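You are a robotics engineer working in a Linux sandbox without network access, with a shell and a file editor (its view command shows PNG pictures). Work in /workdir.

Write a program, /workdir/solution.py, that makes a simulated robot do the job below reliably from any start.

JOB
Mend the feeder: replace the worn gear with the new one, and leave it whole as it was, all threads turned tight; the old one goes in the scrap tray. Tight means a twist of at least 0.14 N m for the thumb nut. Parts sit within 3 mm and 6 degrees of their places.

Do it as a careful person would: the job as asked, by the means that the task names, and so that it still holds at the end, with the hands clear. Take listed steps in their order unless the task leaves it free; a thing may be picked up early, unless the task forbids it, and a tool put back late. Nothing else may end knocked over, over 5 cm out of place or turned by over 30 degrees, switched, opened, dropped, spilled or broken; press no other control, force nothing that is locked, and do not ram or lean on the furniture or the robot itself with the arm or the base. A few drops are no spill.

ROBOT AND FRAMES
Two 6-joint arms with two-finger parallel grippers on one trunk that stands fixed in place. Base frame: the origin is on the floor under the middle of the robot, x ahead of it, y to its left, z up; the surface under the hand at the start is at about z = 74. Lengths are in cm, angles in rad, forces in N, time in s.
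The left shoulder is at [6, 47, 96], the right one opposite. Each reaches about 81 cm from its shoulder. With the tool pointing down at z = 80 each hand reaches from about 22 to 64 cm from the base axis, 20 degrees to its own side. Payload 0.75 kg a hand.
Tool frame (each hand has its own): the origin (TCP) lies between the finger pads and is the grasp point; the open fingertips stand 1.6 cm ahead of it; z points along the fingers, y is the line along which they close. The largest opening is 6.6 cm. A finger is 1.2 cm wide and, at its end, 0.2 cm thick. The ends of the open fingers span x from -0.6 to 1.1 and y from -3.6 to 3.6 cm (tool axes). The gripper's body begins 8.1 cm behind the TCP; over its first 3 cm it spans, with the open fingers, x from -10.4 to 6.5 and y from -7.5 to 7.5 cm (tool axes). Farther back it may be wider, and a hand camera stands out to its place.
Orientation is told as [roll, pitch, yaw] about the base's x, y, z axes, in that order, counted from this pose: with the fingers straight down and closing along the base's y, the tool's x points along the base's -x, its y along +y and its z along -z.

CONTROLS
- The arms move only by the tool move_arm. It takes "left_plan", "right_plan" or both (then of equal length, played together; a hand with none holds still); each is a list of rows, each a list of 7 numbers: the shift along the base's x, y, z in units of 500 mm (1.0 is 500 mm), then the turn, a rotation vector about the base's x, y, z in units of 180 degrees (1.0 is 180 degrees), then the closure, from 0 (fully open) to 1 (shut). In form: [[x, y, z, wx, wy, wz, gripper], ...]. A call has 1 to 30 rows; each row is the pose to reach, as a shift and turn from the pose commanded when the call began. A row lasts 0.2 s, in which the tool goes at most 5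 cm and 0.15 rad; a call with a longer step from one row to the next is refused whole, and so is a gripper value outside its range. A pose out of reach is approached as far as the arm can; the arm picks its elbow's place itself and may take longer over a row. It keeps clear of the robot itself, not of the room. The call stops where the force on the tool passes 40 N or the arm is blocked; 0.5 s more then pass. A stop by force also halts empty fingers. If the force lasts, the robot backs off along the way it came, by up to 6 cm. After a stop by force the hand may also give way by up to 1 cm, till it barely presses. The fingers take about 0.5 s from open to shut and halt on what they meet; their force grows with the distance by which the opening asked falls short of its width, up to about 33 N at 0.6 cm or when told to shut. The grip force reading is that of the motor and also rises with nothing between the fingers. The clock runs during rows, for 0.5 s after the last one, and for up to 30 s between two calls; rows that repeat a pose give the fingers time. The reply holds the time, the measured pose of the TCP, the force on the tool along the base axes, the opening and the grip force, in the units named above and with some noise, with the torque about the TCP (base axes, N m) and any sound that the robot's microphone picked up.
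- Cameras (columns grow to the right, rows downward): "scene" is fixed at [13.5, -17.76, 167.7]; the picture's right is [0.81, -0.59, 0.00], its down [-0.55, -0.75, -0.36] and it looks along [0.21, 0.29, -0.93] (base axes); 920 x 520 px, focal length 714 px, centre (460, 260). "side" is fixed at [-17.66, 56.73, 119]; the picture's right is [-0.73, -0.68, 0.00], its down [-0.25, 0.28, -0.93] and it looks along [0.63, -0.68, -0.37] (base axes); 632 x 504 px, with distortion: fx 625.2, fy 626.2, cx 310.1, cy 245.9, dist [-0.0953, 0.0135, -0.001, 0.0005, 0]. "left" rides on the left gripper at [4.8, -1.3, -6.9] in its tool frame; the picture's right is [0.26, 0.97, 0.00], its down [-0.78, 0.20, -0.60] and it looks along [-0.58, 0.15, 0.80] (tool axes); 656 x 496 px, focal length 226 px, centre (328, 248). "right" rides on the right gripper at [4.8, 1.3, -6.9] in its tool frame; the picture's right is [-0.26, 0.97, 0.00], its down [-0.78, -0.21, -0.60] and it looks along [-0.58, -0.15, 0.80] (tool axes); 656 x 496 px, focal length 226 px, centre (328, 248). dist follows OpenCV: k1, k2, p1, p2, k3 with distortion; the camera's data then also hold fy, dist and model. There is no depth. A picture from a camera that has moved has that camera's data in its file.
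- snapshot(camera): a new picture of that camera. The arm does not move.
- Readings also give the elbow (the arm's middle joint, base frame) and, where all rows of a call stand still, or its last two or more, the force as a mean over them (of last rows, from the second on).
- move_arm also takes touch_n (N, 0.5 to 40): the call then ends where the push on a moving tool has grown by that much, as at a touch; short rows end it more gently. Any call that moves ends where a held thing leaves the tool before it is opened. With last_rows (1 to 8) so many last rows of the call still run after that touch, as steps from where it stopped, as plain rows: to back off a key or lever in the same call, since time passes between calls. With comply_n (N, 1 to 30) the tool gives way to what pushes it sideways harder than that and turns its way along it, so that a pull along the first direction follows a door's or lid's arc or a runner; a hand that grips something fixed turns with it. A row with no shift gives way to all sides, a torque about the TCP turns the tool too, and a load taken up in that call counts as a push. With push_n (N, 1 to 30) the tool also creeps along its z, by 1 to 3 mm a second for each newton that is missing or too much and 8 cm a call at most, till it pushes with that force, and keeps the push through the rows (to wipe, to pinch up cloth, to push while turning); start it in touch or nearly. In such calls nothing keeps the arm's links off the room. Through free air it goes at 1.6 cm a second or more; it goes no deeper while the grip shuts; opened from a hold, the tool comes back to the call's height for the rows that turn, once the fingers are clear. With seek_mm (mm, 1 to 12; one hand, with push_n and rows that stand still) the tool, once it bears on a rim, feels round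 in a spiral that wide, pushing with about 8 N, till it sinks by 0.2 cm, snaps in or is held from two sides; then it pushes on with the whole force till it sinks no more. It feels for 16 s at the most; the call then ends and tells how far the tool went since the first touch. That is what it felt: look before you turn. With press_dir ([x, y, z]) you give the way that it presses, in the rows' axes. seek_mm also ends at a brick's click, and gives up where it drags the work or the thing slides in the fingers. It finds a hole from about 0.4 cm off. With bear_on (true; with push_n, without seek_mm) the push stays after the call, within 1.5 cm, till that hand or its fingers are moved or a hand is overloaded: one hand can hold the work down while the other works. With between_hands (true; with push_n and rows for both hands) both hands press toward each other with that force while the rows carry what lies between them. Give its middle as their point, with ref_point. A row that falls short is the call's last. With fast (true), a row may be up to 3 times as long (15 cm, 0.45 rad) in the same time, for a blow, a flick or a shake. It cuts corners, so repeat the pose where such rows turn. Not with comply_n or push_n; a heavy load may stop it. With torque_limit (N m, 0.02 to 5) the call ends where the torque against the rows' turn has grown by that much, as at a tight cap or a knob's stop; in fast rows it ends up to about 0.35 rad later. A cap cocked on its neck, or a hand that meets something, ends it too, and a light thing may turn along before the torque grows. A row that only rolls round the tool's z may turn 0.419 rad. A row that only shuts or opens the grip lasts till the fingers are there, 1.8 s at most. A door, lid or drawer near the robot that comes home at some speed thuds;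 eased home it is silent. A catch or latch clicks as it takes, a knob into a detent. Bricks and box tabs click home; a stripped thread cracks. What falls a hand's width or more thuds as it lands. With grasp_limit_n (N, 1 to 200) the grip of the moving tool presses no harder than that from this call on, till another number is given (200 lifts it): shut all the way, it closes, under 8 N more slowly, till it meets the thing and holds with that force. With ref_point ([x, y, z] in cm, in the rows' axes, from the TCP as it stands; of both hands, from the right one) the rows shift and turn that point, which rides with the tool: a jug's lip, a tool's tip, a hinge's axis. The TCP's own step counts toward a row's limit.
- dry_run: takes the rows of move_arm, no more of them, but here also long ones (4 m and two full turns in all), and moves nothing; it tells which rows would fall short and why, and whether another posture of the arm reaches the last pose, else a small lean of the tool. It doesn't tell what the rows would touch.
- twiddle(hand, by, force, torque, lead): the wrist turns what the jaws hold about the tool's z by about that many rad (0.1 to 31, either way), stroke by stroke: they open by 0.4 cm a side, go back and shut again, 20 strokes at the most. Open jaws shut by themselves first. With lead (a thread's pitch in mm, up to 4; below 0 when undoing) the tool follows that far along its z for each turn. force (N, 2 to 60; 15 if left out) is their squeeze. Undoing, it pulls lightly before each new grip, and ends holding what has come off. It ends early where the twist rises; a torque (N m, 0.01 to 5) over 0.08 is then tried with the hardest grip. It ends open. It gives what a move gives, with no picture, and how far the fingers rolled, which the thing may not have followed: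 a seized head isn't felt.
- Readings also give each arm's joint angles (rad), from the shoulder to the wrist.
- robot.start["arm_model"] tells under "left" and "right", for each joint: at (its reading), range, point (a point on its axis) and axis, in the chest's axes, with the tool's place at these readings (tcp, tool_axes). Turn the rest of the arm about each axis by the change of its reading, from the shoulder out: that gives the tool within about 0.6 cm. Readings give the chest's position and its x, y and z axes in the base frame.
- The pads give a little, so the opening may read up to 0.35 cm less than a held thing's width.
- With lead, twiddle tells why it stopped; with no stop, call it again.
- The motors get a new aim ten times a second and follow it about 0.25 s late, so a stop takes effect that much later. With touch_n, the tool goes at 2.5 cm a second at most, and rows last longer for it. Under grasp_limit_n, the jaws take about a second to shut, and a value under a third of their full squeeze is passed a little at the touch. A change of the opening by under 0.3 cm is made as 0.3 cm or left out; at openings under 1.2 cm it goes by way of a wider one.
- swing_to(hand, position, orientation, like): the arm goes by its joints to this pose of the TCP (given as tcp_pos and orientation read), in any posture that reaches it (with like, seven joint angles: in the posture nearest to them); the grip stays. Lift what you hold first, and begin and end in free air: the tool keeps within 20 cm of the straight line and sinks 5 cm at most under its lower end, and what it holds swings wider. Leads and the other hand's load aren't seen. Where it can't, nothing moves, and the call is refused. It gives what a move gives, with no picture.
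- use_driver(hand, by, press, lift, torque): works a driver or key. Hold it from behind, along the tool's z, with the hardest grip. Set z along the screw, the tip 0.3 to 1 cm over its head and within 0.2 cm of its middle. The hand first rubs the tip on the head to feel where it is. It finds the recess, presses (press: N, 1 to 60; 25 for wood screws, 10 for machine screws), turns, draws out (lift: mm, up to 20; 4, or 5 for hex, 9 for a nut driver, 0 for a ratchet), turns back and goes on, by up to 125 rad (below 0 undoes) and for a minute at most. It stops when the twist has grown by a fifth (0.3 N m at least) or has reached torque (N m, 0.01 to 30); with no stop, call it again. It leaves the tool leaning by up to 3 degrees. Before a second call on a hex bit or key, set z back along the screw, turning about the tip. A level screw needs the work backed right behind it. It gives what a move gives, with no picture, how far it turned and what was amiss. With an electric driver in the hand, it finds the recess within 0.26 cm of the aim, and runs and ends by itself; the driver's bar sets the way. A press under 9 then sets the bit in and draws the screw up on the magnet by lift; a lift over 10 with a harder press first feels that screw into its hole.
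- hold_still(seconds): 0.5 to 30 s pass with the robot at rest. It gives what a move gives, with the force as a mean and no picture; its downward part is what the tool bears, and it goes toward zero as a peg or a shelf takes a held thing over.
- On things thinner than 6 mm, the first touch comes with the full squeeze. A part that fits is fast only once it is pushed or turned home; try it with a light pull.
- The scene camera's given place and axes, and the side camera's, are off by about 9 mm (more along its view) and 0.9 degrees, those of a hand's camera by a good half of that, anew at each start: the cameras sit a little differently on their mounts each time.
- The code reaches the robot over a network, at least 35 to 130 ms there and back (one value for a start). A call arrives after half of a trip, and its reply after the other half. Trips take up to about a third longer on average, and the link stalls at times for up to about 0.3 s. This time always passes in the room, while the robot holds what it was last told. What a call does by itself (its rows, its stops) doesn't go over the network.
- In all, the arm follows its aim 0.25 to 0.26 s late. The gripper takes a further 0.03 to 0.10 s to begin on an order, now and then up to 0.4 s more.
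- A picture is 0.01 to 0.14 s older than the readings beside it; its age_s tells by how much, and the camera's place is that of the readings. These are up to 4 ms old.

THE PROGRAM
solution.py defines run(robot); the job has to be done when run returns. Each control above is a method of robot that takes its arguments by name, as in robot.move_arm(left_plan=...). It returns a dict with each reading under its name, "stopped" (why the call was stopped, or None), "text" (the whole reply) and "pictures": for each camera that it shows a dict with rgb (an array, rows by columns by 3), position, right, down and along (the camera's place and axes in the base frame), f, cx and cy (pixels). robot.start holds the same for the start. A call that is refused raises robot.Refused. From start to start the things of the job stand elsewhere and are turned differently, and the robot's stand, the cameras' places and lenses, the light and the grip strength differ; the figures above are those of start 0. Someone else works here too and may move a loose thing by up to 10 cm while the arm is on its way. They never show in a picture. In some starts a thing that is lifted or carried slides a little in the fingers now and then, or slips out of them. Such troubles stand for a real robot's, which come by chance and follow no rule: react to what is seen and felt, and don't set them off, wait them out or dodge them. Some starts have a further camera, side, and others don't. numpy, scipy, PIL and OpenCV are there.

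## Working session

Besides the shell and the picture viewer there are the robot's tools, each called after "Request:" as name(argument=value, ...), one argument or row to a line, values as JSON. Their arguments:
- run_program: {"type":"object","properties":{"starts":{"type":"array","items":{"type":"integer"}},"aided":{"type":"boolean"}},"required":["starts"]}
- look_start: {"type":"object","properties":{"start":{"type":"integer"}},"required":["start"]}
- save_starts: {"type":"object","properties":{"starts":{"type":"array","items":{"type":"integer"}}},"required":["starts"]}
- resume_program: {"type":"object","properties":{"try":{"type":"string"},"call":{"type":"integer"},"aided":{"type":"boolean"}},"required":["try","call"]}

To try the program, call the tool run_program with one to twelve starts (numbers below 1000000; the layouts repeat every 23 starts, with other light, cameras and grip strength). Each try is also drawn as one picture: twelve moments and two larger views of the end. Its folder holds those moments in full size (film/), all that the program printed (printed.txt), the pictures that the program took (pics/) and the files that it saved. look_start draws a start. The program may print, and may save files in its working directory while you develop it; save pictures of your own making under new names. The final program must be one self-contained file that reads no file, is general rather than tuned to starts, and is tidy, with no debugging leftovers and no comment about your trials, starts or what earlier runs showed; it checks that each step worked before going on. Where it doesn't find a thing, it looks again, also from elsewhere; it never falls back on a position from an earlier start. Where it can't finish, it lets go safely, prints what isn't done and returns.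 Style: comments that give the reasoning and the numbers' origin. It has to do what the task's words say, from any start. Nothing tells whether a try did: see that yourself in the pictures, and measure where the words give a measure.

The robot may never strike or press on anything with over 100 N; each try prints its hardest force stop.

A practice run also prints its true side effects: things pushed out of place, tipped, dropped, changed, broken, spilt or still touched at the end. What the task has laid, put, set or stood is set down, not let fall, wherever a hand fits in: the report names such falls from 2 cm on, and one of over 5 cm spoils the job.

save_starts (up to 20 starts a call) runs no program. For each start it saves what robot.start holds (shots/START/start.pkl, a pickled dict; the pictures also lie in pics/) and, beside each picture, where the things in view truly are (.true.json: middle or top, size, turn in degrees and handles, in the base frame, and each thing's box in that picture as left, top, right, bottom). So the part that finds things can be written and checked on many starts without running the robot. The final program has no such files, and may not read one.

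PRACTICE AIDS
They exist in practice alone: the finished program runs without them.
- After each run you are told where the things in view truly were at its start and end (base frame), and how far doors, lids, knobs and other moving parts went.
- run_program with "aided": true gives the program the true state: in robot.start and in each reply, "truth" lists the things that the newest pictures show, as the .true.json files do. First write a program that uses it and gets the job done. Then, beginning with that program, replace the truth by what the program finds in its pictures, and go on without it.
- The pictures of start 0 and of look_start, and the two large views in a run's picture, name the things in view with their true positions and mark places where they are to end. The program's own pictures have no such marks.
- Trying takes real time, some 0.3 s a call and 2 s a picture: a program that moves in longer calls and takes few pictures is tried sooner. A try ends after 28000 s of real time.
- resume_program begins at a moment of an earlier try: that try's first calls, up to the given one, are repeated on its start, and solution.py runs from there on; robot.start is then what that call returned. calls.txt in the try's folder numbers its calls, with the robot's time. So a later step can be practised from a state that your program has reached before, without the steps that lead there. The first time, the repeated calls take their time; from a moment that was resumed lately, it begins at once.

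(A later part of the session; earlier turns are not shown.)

```bash
cd /workdir; ls; wc -l src/*; cat dev/build.sh; cat src/00_dbg.py; cat src/10_geometry.py
```

```text
__pycache__
dev
pics
runs
shots
solution.py
src
src_025
src_028
src_031
start0
v
   49 src/00_dbg.py
  149 src/10_geometry.py
   99 src/20_models.py
  295 src/30_vision.py
   39 src/35_bench.py
  406 src/40_hand.py
  713 src/50_job.py
 1750 total
#!/bin/bash
cd /workdir; cat src/*.py "$@" > solution.py; python3 -m py_compile solution.py
import pickle as _pk, numpy as _np
_np.set_printoptions(precision=2, suppress=True, linewidth=200)
_LOGF = open('log.txt', 'w') if __name__ != '__main__' and not globals().get('OFFLINE') else None
def LOG(*a):
    s = ' '.join(f'{x:.2f}' if isinstance(x, (float, _np.floating)) else str(x) for x in a)
    if _LOGF: _LOGF.write(s + '\n'); _LOGF.flush()
    else: print(s)
_N = [0]; _J = {}
NAMES = dict(wheel='feed wheel', nut='thumb nut', cover='feeder cover', worn='worn gear', new='new gear', tray='scrap tray')
def TRUE(rep, name):
    for t in rep.get('truth', []):
        if t['name'] == name: return t
def KEEP(tag, view, hand=None, **kw):
    _N[0] += 1; job = _J['job']
    d = dict(jpg=cv2.imencode('.png', view.rgb.astype('u1'))[1], f=view.f, centre=view.centre, cam=(view.pose.p, view.pose.R), truth=_J.get('truth'))
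    if getattr(job, 'feeder', None) is not None:
        d.update(F=(job.feeder.p, job.feeder.R), on=list(job.mounted), loose={k: (v.p, v.R) for k, v in job.loose.items()})
    if hand is not None:
        d.update(side=hand.side, tool=(hand.pose.p, hand.pose.R), width=hand.width, held=hand.held, q=hand.q, error=hand.error,
                 grip=None if hand.grip is None else (hand.grip.p, hand.grip.R))
    for k, v in kw.items(): d[k] = (v.p, v.R) if hasattr(v, 'R') else v
    _pk.dump(d, open(f'k{_N[0]:03d}_{tag}.pkl', 'wb'))
    LOG(f'PIC k{_N[0]:03d}_{tag}')
def TRUTH(name, pose):
    t = TRUE(dict(truth=_J.get('truth') or []), NAMES[name]); job = _J['job']
    if t and 'centre' in t and 'F0' in _J:
        h = dict(wheel=.8, nut=.69, cover=.4, worn=.99, new=.99)[name]
        c = _np.array(t['centre']) - _J['F0']
        LOG('      TRUE', name, c - [0, 0, h], 'est-true', pose @ [0, 0, h] - job.feeder.p - c, 'yaw', t['yaw'], 'tilt', t['tilt'], 'est tilt', pose.tilt / DEG)
class SPY:
    def __init__(self, robot):
        self.robot, self.start, self.Refused, self.n = robot, robot.start, robot.Refused, 0
        t = TRUE(robot.start, 'feed wheel')
        if t: _J['F0'] = _np.array([round(t['centre'][0]), round(t['centre'][1]), 74.0])
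    def __getattr__(self, name):
        def call(**kw):
            r = getattr(self.robot, name)(**kw); self.n += 1; _J['n'] = self.n
            if name == 'snapshot': _J['truth'] = r.get('truth')
            return r
        return call
def NOTE(hand, reply):
    x = [l for l in reply['text'].split('\n') if l.strip() and not l.startswith(('left', 'right', 'chest', 'time', 'stops so far'))]
    if x or reply['stopped']: LOG('NOTE', _J.get('n'), hand.side, reply['stopped'], x)
def STATE(hand, tag, goal=None):
    P = hand.pose @ hand.grip if hand.held else hand.pose @ Pose([0, 0, TIP], TOOL_DOWN)
    LOG(tag, f"#{_J.get('n')}", 'p', P.p - _J['job'].feeder.p, 'off', '' if goal is None else (P.p - goal @ hand.point)[:2], 'lean', (P.R[:2, 2] / DEG).round(1), f'B {hand.bearing:.1f}', 'F', hand.force[:2].round().astype(int),
        'tw', hand.twist, 'w', hand.width, 'q2', hand.q[2], 'lead', ((hand.command - hand.q) * 1000).round().astype(int))
def FAULT(name):
    return _J.get('fault', {}).get(name, _np.zeros(3))
import copy
import re
from collections import Counter, namedtuple
from contextlib import suppress
from functools import partial
from itertools import product
from operator import attrgetter, itemgetter

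import cv2
import numpy as np
from scipy.ndimage import distance_transform_edt
from scipy.spatial import ConvexHull
from scipy.spatial.transform import Rotation

DEG = np.pi / 180
UP = np.array([0.0, 0.0, 1.0])


# ---------------------------------------------------------------- geometry

def turn(vector):
    return Rotation.from_rotvec(np.array(vector, float)).as_matrix()


def length(vector):
    return float(np.linalg.norm(vector))


def unit(vector):
    return np.asarray(vector, float) / max(length(vector), 1e-9)


def beyond(vector, band):
    """What is left of a vector when it is shortened by `band`."""
    return unit(vector) * max(length(vector) - band, 0)


def wrap(angle, period=2 * np.pi):
    return (angle + period / 2) % period - period / 2


def turn_onto(a, b):
    """The least rotation that takes direction a to direction b."""
    axis = np.cross(a, b) + [0, 1e-8, 0]
    return turn(unit(axis) * np.arctan2(length(axis), np.dot(a, b)))


class Pose:
    """A rigid placement. A twist is (shift, rotation vector about the pose's own origin)."""

    def __init__(self, p=(0, 0, 0), R=np.eye(3)):
        self.p, self.R = np.array(p, float), np.array(R, float)

    def __matmul__(self, other):
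        if isinstance(other, Pose):
            return Pose(self.R @ other.p + self.p, self.R @ other.R)
        return np.asarray(other, float) @ self.R.T + self.p

    def inv(self):
        return Pose(-self.R.T @ self.p, self.R.T)

    def plus(self, twist):
        return Pose(self.p + twist[:3], turn(twist[3:]) @ self.R)

    def minus(self, other):
        return np.r_[self.p - other.p, Rotation.from_matrix(self.R @ other.R.T).as_rotvec()]

    def shifted(self, shift):
        return Pose(self.p + shift, self.R)

    def turned(self, R, point):
        """Rotated by R about a point that is given in the pose's own frame."""
        return Pose(self @ point - R @ self.R @ point, R @ self.R)

    @property
    def yaw(self):
        return np.arctan2(-self.R[0, 1], self.R[1, 1])

    @property
    def tilt(self):
        return np.arccos(np.clip(self.R[2, 2], -1, 1))


def angle_between(a, b):
    return np.arccos(np.clip(unit(a) @ unit(b), -1, 1))


def upright(p, yaw=0.0):
    return Pose(p, turn(UP * yaw))


TOOL_DOWN = np.diag([-1.0, 1.0, -1.0])     # the pose from which orientations are counted


def pointing_down(p, yaw=0.0):
    return Pose(p, turn(UP * yaw) @ TOOL_DOWN)


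class Solid:
    """A convex piece of one stuff. Only outlines of pieces that are `sharp` are fitted."""

    def __init__(self, stuff, points, sharp=True):
        self.stuff, self.points, self.sharp = stuff, np.array(points, float), sharp
        faces = ConvexHull(self.points).equations
        self.faces = faces[np.unique(faces.round(4), axis=0, return_index=True)[1]]

    def entry(self, origin, rays):
        """How far along each ray the piece is met; inf where it is missed."""
        slope = rays @ self.faces[:, :3].T
        slope[slope == 0] = 1e-12
        t = -(self.faces[:, :3] @ origin + self.faces[:, 3]) / slope
        near = np.where(slope < 0, t, -np.inf).max(1)
        far = np.where(slope > 0, t, np.inf).min(1)
        return np.where((near < far) & (near > 0), near, np.inf)

    def gap(self, points):
        """How far the nearest of these points is from the piece, at least."""
        return (points @ self.faces[:, :3].T + self.faces[:, 3]).max(1).min()


class Ring:
    """A rim that shows within an outline, on a face that looks up (1) or down (-1); it may have twelve lobes this high."""

    def __init__(self, radius, z, y=0.0, lobes=0.0, looks=1):
        self.centre, self.radius, self.lobes, self.looks = np.array([0.0, y, z]), radius, lobes, looks

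    def points(self, count, lobed):
        a = np.linspace(0, 2 * np.pi, count, endpoint=False)
        radii = self.radius + lobed * self.lobes * np.cos(12 * a)
        return self.centre + radii[:, None] * np.c_[np.cos(a), np.sin(a), 0 * a]


def box(x, y, z, chamfer=0.0):
    """Corners of a box; x, y, z are ranges, or half sizes where they are single numbers."""
    spans = [(-s, s) if np.isscalar(s) else s for s in (x, y, z)]
    points = []
    for ends in np.ndindex(2, 2, 2):
        corner = np.array([span[end] for span, end in zip(spans, ends)], float)
        inward = chamfer * (1 - 2 * np.array(ends))
        points += [corner + inward * (1 - axis) for axis in np.eye(3)] if chamfer else [corner]
    return points


def lathe(profile, x=0.0, y=0.0, sides=24):
    """Corners of a round piece with a profile of (radius, z); the facets straddle the circle."""
    a = np.arange(sides) * 2 * np.pi / sides
    grow = 1 + (np.pi / sides) ** 2 / 3
    return np.concatenate([np.c_[x + grow * r * np.cos(a), y + grow * r * np.sin(a), np.full(sides, z)]
                           for r, z in profile])
```

```bash
cd /workdir; cat src/20_models.py; cat src/30_vision.py
```

```text
# ---------------------------------------------------------------- the things
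# Sizes are in cm, measured in close pictures. Each body has its origin in the middle of its foot.
# The feeder's origin is on its shaft; the stud for the nut is on its -y side.

BENCH = 74.0
FLOOR = 0.4     # of the tray and of the dish, over the bench
POST = 3.3      # from the shaft to the two posts that bear the cover
TIP = 1.6       # the fingertips stand this far ahead of the TCP

FRAME = [Solid('blue', box(3.2, 3.2, (0, 2.1), 0.27)),
         Solid('blue', box(1.17, 5.41, (0, 0.41))),
         Solid('motor', box(2.0, 2.0, (2.1, 4.4), 0.2), sharp=False),
         Solid('red', box(2.285, 4.185, (4.4, 4.99), 0.125)),
         Solid('red', lathe([(0.56, 5), (0.56, 7.19)], y=POST, sides=16)),
         Solid('red', lathe([(0.56, 5), (0.56, 7.19)], y=-POST, sides=16)),
         Solid('lever', box((-4.49, 1.5), (2.06, 2.64), (5.15, 5.5))),
         Solid('idler', lathe([(0.65, 5.2), (0.65, 6.3)], y=1.9, sides=12), sharp=False),
         Solid('tube', box((1.2, 3.6), (0.7, 1.5), (5.0, 5.9)), sharp=False),
         Solid('steel', lathe([(0.25, 5.0), (0.25, 9.15), (0.1, 9.45)], sides=12), sharp=False),
         Solid('steel', lathe([(0.24, 7.2), (0.24, 8.77), (0.1, 8.97)], y=-POST, sides=12), sharp=False),
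         Solid('steel', lathe([(0.24, 7.2), (0.24, 7.7), (0.1, 7.9)], y=POST, sides=12), sharp=False)]

MODEL = dict(
    wheel=[Solid('white', lathe([(1.55, 0), (1.55, 0.9)])),
           Solid('white', lathe([(1.46, 0.9), (1.46, 1.42), (1.28, 1.6)])), Ring(1.46, 1.42),
           Ring(1.53, 0, lobes=0.07, looks=-1)] + 3 * [Ring(0.29, 0, looks=-1)],   # the bore tells most, so it counts thrice
    nut=[Solid('metal', lathe([(0.65, 0), (0.65, 0.42)])),
         Solid('metal', lathe([(1.06, 0.42), (1.06, 1.4)])), Ring(0.345, 1.4), Ring(1.015, 1.4, lobes=0.05),
         Ring(0.345, 0, looks=-1), Ring(0.63, 0, looks=-1), Ring(1.015, 0.42, lobes=0.05, looks=-1)],
    cover=[Solid('yellow', box(1.7, 4.2, (0, 0.8)))] + [Ring(0.295, 0.8, y) for y in (-POST, 0, POST)],
    worn=[Solid('iron', lathe([(1.015, 0), (1.015, 0.88)])), Solid('iron', lathe([(0.795, 0.88), (0.795, 1.98)]))],
    new=[Solid('brass', lathe([(1.0, 0.05), (1.0, 0.88)])),
         Solid('brass', lathe([(0.795, 0.88), (0.795, 1.95), (0.765, 2.0)])), Ring(0.344, 2.0), Ring(0.765, 2.0),
         Ring(0.344, 0, looks=-1)],
    tray=[Solid('red', box(5, 5, (0, FLOOR)))]
    + [Solid('red', box((4.6, 5), 5, (0, 2.2)) @ turn(UP * k * np.pi / 2)) for k in range(4)])

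# seat: where the part's foot belongs on the feeder. entry: the tip of the pin that it goes on.
# rests: the height at which it lies when merely put on. tips: the fingertips' height over its foot.
# width: what the fingers read on it. opening: room for them round it, short of the feeder's pieces.
Part = namedtuple('Part', 'title seat entry rests tips width opening')
PARTS = dict(wheel=Part('feed wheel', (0, 0, 8.4), 9.45, 8.5, 0.3, 3.07, 4.4),
             nut=Part('thumb nut', (0, -POST, 8.0), 8.97, 8.5, 0.5, 2.05, 3.2),
             cover=Part('cover', (0, 0, 7.2), 9.45, 7.2, 0.15, 3.32, 4.8),
             worn=Part('worn gear', (0, 0, 5.0), 9.45, 5.0, 1.3, 1.48, 2.6),
             new=Part('new gear', (0, 0, 5.0), 9.45, 5.0, 1.3, 1.48, 2.8))


def solids(model):
    return [piece for piece in model if isinstance(piece, Solid)]


def middle_of(model):
    return np.mean([piece.points.mean(0) for piece in solids(model)], axis=0)


# The tilts, in degrees, at which a fallen part can rest. A gear lies on its teeth or sinks 13 degrees onto its hub.
FALLEN = dict(wheel=(90, 180), nut=(90, 180), worn=(96, 180), new=(96, 180))


# Log brightness of the grey parts against the bench's, in scene pictures, with 0.15 or so to spare.
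SHADES = dict(wheel=(0.05, np.inf), nut=(-0.7, np.inf), worn=(-np.inf, -0.35))


def lowest(name, pose):
    return min((pose @ piece.points)[:, 2].min() for piece in solids(MODEL[name]))


def grounded(name, R):
    """A part in this attitude that touches the ground, with its middle over the origin."""
    return Pose(-R @ middle_of(MODEL[name]) * [1, 1, 0] - UP * lowest(name, Pose(R=R)), R)


def resting(name, tilt, heading):
    return grounded(name, turn(UP * heading) @ turn([0, tilt, 0]))


def fingers(opening):
    """Both fingers in the tool frame: the wedge at each tip, and the bulge behind it."""
    h, pieces = opening / 2, []
    for side in (1, -1):
        tip = [(x, h + y, TIP) for x in (-0.164, 0.825) for y in (0.002, 0.169)]
        back = [(-1.068, h + 0.245, -1), (1.52, h + 0.169, -1), (1.349, h + 1.303, -1), (-1.068, h + 1.303, -1)]
        rest = back + [(x, h + y, -5) for x in (-2.5, 2.4) for y in (0.3, 3.6)] + [(1.8, h + 3.0, -2.6)]
        pieces += [Solid('finger', np.array(tip + back) * [1, side, 1]),
                   Solid('finger', np.array(rest) * [1, side, 1], sharp=False)]
    return pieces


def gripper_points(opening):
    """Points on what may strike things: the fingers' backs, the camera, and the gripper body's face."""
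    points = [(x, y, -8.1) for x in np.linspace(-10.4, 6.5, 12) for y in np.linspace(-7.5, 7.5, 11)]
    points += [(x, y, -5.4) for x in (3, 5, 7) for y in np.linspace(-3.3, 3.3, 5)]
    for back in np.linspace(0, 7, 11):
        y = opening / 2 + np.interp(back, [0, 2.6, 4.2, 6.6], [0.17, 1.3, 3.0, 3.6])
        points += [(0.3 + x * (0.5 + 0.3 * back), side * y, TIP - back) for x in (-1, 0, 1) for side in (-1, 1)]
    return np.array(points)


# ---------------------------------------------------------------- pictures

def ramp(value, zero, one):
    return np.clip((value - zero) / (one - zero), 0, 1)


def tint(rgb):
    """Blueness, greenness and log brightness: shade changes only the last."""
    r, g, b = np.moveaxis(rgb, -1, 0)
    total = r + g + b + 1
    return np.stack([(b - r) / total, (2 * g - r - b) / total, np.log(total)], -1)


class View:
    """A picture, and where its camera is believed to be (axes: right, down, along).

    `slopes` are its colour gradients; `colours` tell from 0 to 1 how much a pixel looks like each
    stuff that has a colour of its own. Grey and white things are known by their edges alone.
    """

    def __init__(self, picture):
        self.rgb = np.asarray(picture['rgb'], np.float32)
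        self.f, self.centre = picture['f'], np.array([picture['cx'], picture['cy']]) - 0.5
        axes = np.array([picture['right'], picture['down'], picture['along']], float).T
        self.pose = Pose(picture['position'], Rotation.from_matrix(axes).as_matrix())
        self.size = np.array(self.rgb.shape[1::-1])
        self.smooth = cv2.GaussianBlur(self.rgb, (0, 0), 1.0)
        self.slopes = [cv2.Sobel(self.smooth, -1, *way, ksize=1, scale=0.5) for way in ((1, 0), (0, 1))]
        r, g, b = np.moveaxis(self.smooth, -1, 0)
        total = r + g + b + 20
        self.colours = dict(
            yellow=ramp((g - b) / total, 0.03, 0.10) * ramp(g / (r + 1), 0.55, 0.68),
            red=ramp((r - g) / total, 0.08, 0.20) * ramp(g / (r + 1), 0.66, 0.52),
            blue=ramp((b - r) / total, 0.17, 0.28),
            brass=ramp((r - b) / total, 0.05, 0.14) * ramp(g / (r + 1), 0.45, 0.58),
            finger=ramp(self.smooth.max(-1), 85, 50))

    def project(self, points):
        q = self.pose.inv() @ points
        return self.centre + self.f * q[..., :2] / np.maximum(q[..., 2:], 0.5)

    def rays(self, pixels):
        xy = (np.asarray(pixels) - self.centre) / self.f
        return np.concatenate([xy, np.ones_like(xy[..., :1])], -1) @ self.pose.R.T

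    def onto_level(self, point, z):
        """Where the line of sight through a point has this height."""
        ray = point - self.pose.p
        return self.pose.p + ray * (z - self.pose.p[2]) / min(ray[2], -1e-3)

    def inside(self, pixels, margin=5):
        return ((pixels > margin) & (pixels < self.size - 1 - margin)).all(-1)

    def covered(self, bodies):
        """The pixels that these bodies take up, and two more all round."""
        mask = np.zeros(self.rgb.shape[:2], np.uint8)
        for model, pose in bodies:
            for piece in solids(model):
                if piece.points[:, 2].max() > FLOOR or piece.stuff == 'finger':
                    cv2.fillConvexPoly(mask, cv2.convexHull(self.project(pose @ piece.points).round().astype(np.int32)), 1)
        return cv2.dilate(mask, np.ones((5, 5))) > 0

    def without(self, bodies):
        """The same view, with the edges and colours of these bodies wiped out."""
        return self.only(~self.covered(bodies))

    def changed_since(self, earlier):
        """The same view with only what has changed. Grain makes up to 7 levels, the arms' shadows some more."""
        gain = np.median(self.smooth / (earlier.smooth + 1), axis=(0, 1))
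        changed = np.linalg.norm(self.smooth - gain * earlier.smooth, axis=2) > 25
        patches = cv2.erode(changed.astype(np.uint8), np.ones((3, 3)))      # thinner ones are edges that have crept
        return self.only(cv2.dilate(patches, np.ones((7, 7))) > 0)

    def only(self, keep):
        view = copy.copy(self)
        view.slopes = [slope * keep[..., None] for slope in self.slopes]
        view.colours = {stuff: colour * keep for stuff, colour in self.colours.items()}
        return view


class Outline:
    """The points of a body's outline that a view shows, with their normals in the picture.

    The outline of a convex piece is the hull of its projected corners. A point counts where
    the piece is the nearest thing just inside the line and other stuff lies just outside it.
    `others` are (model, pose) of whatever may hide the body or stand behind it. A `fine` outline
    has its points 3 px apart, not 5; from close by it shows the nut's lobes, and leaves out its
    flank, which is a mirror.
    """

    def __init__(self, view, model, pose, others=(), fine=True):
        own = solids(model)
        scene = [(piece, pose) for piece in own] + [(piece, at) for other, at in others for piece in solids(other)]
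        stuffs = np.array([piece.stuff for piece, _ in scene] + ['air'])
        scale = view.f / length(pose.p - view.pose.p)
        facing = unit(pose.inv() @ view.pose.p)[2]
        step, close = 3.0 if fine else 5.0, fine and scale > 13 and abs(facing) > 0.5
        found = [self.of_solid(view, piece, pose, step, k) for k, piece in enumerate(own)
                 if piece.sharp and not (close and piece.stuff == 'metal')]
        found += [self.of_ring(view, piece, pose, max(10, int(2 * np.pi * piece.radius * scale / step)), close)
                  for piece in model if isinstance(piece, Ring) and piece.radius * scale > 3 and piece.looks * facing > 0.2]
        owner, points, normals = (np.concatenate(column) for column in zip(*found))
        pixels = view.project(pose @ points)
        rays = view.rays(np.concatenate([pixels + s * normals for s in (-1.6, -0.3, 0.3, 1.6)]))
        depth = np.array([piece.entry(at.inv() @ view.pose.p, rays @ at.R) for piece, at in scene])
        nearest = depth.min(0).reshape(4, -1)
        first = np.where(np.isfinite(nearest), depth.argmin(0).reshape(4, -1), -1)
        edge = ((stuffs[first[0]] == stuffs[owner]) & (first[1] == owner) & (stuffs[first[2]] == stuffs[first[3]])
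                & (stuffs[first[2]] != stuffs[owner]) & (stuffs[first[2]] != 'finger'))
        own_depth = (view.pose.inv() @ (pose @ points))[:, 2]
        ring = (owner < 0) & (first[1] < len(own)) & (nearest.min(0) > own_depth - 0.25)
        keep = np.where(owner < 0, ring, edge) & view.inside(pixels)
        self.points, self.pixels, self.normals = points[keep], pixels[keep], normals[keep]
        self.stuff = np.where(owner < 0, 'ring', stuffs[owner])[keep]

    @staticmethod
    def of_solid(view, solid, pose, step, index):
        corners = view.project(pose @ solid.points)
        a = cv2.convexHull(corners.astype(np.float32), returnPoints=False)[:, 0]
        b = np.roll(a, -1)
        sides = corners[b] - corners[a]
        lengths = np.linalg.norm(sides, axis=1) + 1e-9
        ends = np.r_[0, np.cumsum(lengths)]
        along = np.arange(step / 2, ends[-1], np.clip(step, ends[-1] / 400, ends[-1] / 16))
        k = np.searchsorted(ends, along, side='right') - 1
        share = ((along - ends[k]) / lengths[k])[:, None]
        normals = sides[k][:, ::-1] * [1, -1] / lengths[k, None]
        normals *= np.sign(((corners[a[k]] - corners.mean(0)) * normals).sum(1))[:, None]
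        points = solid.points[a[k]] * (1 - share) + solid.points[b[k]] * share
        return np.full(len(k), index), points, normals

    @staticmethod
    def of_ring(view, ring, pose, count, lobed):
        points = ring.points(4 * count, lobed)
        pixels = view.project(pose @ points)
        tangents = np.roll(pixels, -1, 0) - np.roll(pixels, 1, 0)
        normals = tangents[:, ::-1] * [1, -1] / (np.linalg.norm(tangents, axis=1, keepdims=True) + 1e-9)
        normals *= np.sign(((pixels - pixels.mean(0)) * normals).sum(1))[:, None]
        return np.full(count, -1), points[::4], normals[::4]

    def edges(self, view, reach):
        """The colour step nearest to each point along its normal: offset (px), and whether there is one."""
        s = np.arange(-reach - 1.5, reach + 1.51, 0.5)
        profile = 0
        for aside in (-1, 0, 1):
            at = self.pixels + aside * self.normals[:, ::-1] * [1, -1]
            at = (at[:, None] + s[:, None] * self.normals[:, None]).astype(np.float32)
            profile = profile + cv2.remap(view.rgb, at[..., 0], at[..., 1], cv2.INTER_CUBIC,
                                          borderMode=cv2.BORDER_REPLICATE) / 3
        step, s = np.linalg.norm(profile[:, 3:] - profile[:, :-3], axis=2), s[:-3] + 0.75
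        peak = (step[:, 1:-1] >= step[:, :-2]) & (step[:, 1:-1] > step[:, 2:]) & (step[:, 1:-1] > 12)
        merit = peak * np.minimum(step[:, 1:-1], 60) * np.exp(-0.5 * (s[1:-1] / reach) ** 2)
        i, j = np.arange(len(step)), merit.argmax(1) + 1
        before, here, after = step[i, j - 1], step[i, j], step[i, j + 1]
        return s[j] + 0.25 * (before - after) / np.minimum(before - 2 * here + after, -1e-3), peak.any(1)

    def match(self, view, reach, outward=0.0, strict=0.0):
        """How well the outline fits at each shift of up to `reach` px: colour steps across it, and the stuff's
        own colour inside but not outside. Edges of 14 levels a pixel count in full; if `strict`, those that
        cross the outline count against it, so that a busy surface scores no more than a plain one."""
        def around(image, pixel):
            return cv2.getRectSubPix(image, (2 * reach + 1,) * 2, tuple(pixel))

        def strength(slopes, way):
            slope = cv2.addWeighted(slopes[0], way[0], slopes[1], way[1], 0)
            return np.sqrt(np.einsum('ijk,ijk->ij', slope, slope)) / 14

        score = np.zeros((2 * reach + 1,) * 2)
        for pixel, normal, stuff in zip(self.pixels + outward * self.normals, self.normals, self.stuff):
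            slopes = [around(slope, pixel) for slope in view.slopes]
            step = strength(slopes, normal)
            if strict:
                along = strength(slopes, normal[::-1] * [1, -1])
                step = (step - strict * along) / np.maximum(np.hypot(step, along), 1)
            step = np.minimum(step, 1)
            if stuff in view.colours:
                colour = view.colours[stuff]
                step = 0.4 * step + 0.6 * (around(colour, pixel - 2.2 * normal) - around(colour, pixel + 2.2 * normal))
            score += step
        return score / max(len(self.pixels), 8)


def search(view, model, poses, others, reach, strict=0.0):
    """The best of these poses when each may slide across the view by `reach` px, and its score."""
    best = (-1.0, poses[0])
    for pose in poses:
        score = Outline(view, model, pose, others, fine=False).match(view, reach, strict=strict)
        v, u = np.unravel_index(score.argmax(), score.shape)
        if score[v, u] > best[0]:
            middle = pose @ middle_of(model)
            ray = view.rays(view.project(middle) + [u - reach, v - reach])
            swing = Pose(R=turn_onto(middle - view.pose.p, ray))
            best = (score[v, u], Pose(view.pose.p) @ swing @ Pose(-view.pose.p) @ pose)
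    return best[1], best[0]


class Fit:
    """A body's pose, drawn onto the edges in a view by robust least squares.

    `expected` and `spread` (a twist's standard deviations, or their covariance) hold what the
    picture leaves open. `share` is the part of the outline that found an edge within a pixel,
    `weight` what the picture tells about the twist (an inverse covariance).
    """

    def __init__(self, view, model, start, expected, spread, others=(), reaches=(4, 3, 2, 1.5)):
        spread = np.asarray(spread, float)
        prior = np.linalg.inv(spread if spread.ndim == 2 else np.diag(spread ** 2))
        self.pose, self.share, self.count, self.weight = start, 0.0, 0, np.zeros((6, 6))
        for reach in reaches:
            outline = Outline(view, model, self.pose, others)
            if len(outline.points) < 8:
                self.share = 0.0
                return
            offsets, there = outline.edges(view, reach)
            edges = outline.pixels + offsets[:, None] * outline.normals

            def misses(pose):
                return ((view.project(pose @ outline.points) - edges) * outline.normals).sum(1)

            for _ in range(4):
                miss = misses(self.pose)
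                slope = np.array([misses(self.pose.plus(e)) - miss for e in 1e-4 * np.eye(6)]).T / 1e-4
                # Neighbouring points err alike, so each counts as good to one pixel only.
                weights = there / (1 + (miss / (0.4 * reach)) ** 2)
                self.weight = slope.T @ (weights[:, None] * slope)
                pull = slope.T @ (weights * miss) + prior @ self.pose.minus(expected)
                self.pose = self.pose.plus(-np.linalg.solve(self.weight + prior, pull))
            good = there & (np.abs(misses(self.pose)) < 1.0)
            self.share, self.count = good.mean(), int(good.sum())


THERE = 1.0     # the merit of a part that is there is 1.1 or more; bare bench, dish or feeder give up to 0.95


def fit_part(view, name, starts, expected, spread, others):
    """The best fit of a part from these starts. Lobes are tried at three turns within their pitch.

    Its `merit`, 2 at best, adds to the share how clearly the edges run along the outline.
    """
    lobed = name == 'nut' or name == 'wheel' and expected.tilt > 1
    spins = [upright([0, 0, 0], angle * DEG) for angle in ((0, -10, 10) if lobed else (0,))]
    fit = max((Fit(view, MODEL[name], start @ spin, expected @ spin, spread, others)
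               for start in starts for spin in spins), key=attrgetter('share'))
    outline = Outline(view, MODEL[name], fit.pose, others)
    fit.merit, fit.size = fit.share + outline.match(view, 0, strict=1).max(), len(outline.points)
    return fit


def make_out(view, name, expected, others, reach):
    """How a loose thing lies, near its expected place: its pose, and the merit of that.

    Of the ways in which it can lie, the one wins that is farthest beyond chance, which a short
    outline is less easily. In a near tie it is taken to lie as expected.
    """
    model, middle, tries = MODEL[name], middle_of(MODEL[name]), []
    ground = Pose([*(expected @ middle)[:2], lowest(name, expected)])
    for tilt in (0, *FALLEN.get(name, ())):
        lying = 0 < tilt < 180
        spins = range(0, 360, 20) if lying else (0,) if name in FALLEN else range(-12, 13, 6)
        rests = [ground @ resting(name, tilt * DEG, expected.yaw + spin * DEG) for spin in spins]
        found = [(*search(view, model, [rest], others, reach, strict=1), rest) for rest in rests]
        for start, _, rest in sorted(found, key=itemgetter(1))[-4:]:
            rest = rest.shifted((start @ middle - rest @ middle) * [1, 1, 0])
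            fit = fit_part(view, name, [start], rest, [2, 2, 0.1] + [0.1 if lying else 0.01] * 2 + [0.2], others)
            heading = np.arctan2(*fit.pose.R[1::-1, 2]) if lying else expected.yaw if name in FALLEN else fit.pose.yaw
            rest = resting(name, tilt * DEG, heading)
            evidence = np.sqrt(fit.size) * (fit.merit - 0.9) + 0.5 * (abs(tilt * DEG - expected.tilt) < 0.3)
            tries.append((evidence, rest.shifted(fit.pose @ middle - rest @ middle), fit.merit))
            LOG('   way', name, tilt, heading / DEG, 0, fit.share, fit.size, fit.merit - fit.share, 0, 0, fit.pose @ middle, fit.pose.tilt / DEG)  #dbg
    return max(tries, key=itemgetter(0))[1:]


def scan(view, bench, model, rests, others, floor=0.0):
    """Every place on the bench where a body may be lying in one of these poses, as (merit, pose).

    The bench is gone over in tiles small enough for the outline to stay alike. The merit is the
    outline's match, less half the match 5 px farther out, which is high only amid clutter.
    """
    wiped, middle, found = view.without(others), middle_of(model), []
    step = max(int((view.pose.p[2] - BENCH) / 8 / Bench.CELL), 1)
    for tile in Bench.GRID[::step, ::step][bench.outside[::step, ::step] < 0.7 * step * Bench.CELL]:
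        if not view.inside(view.project(tile)):
            continue
        reach = int(0.6 * step * Bench.CELL * view.f / length(tile - view.pose.p)) + 2
        pose, score = search(wiped, model, [Pose(tile) @ rest for rest in rests], (), reach)
        rest = min(rests, key=lambda rest: length(pose.minus(rest)[3:]))
        pose = rest.shifted(view.onto_level(pose @ middle, BENCH + floor + (rest @ middle)[2]) - rest @ middle)
        if score > 0.4 and bench.top[bench.cell(pose.p)]:
            pose = Fit(view, model, pose, pose, [1, 1, 0.02, 0.005, 0.005, 0.2], others).pose
            outline = Outline(view, model, pose, others)
            merit = outline.match(wiped, 1).max() - 0.5 * max(outline.match(wiped, 0, outward=5).max(), 0)
            found.append((merit, pose))
    return found
```

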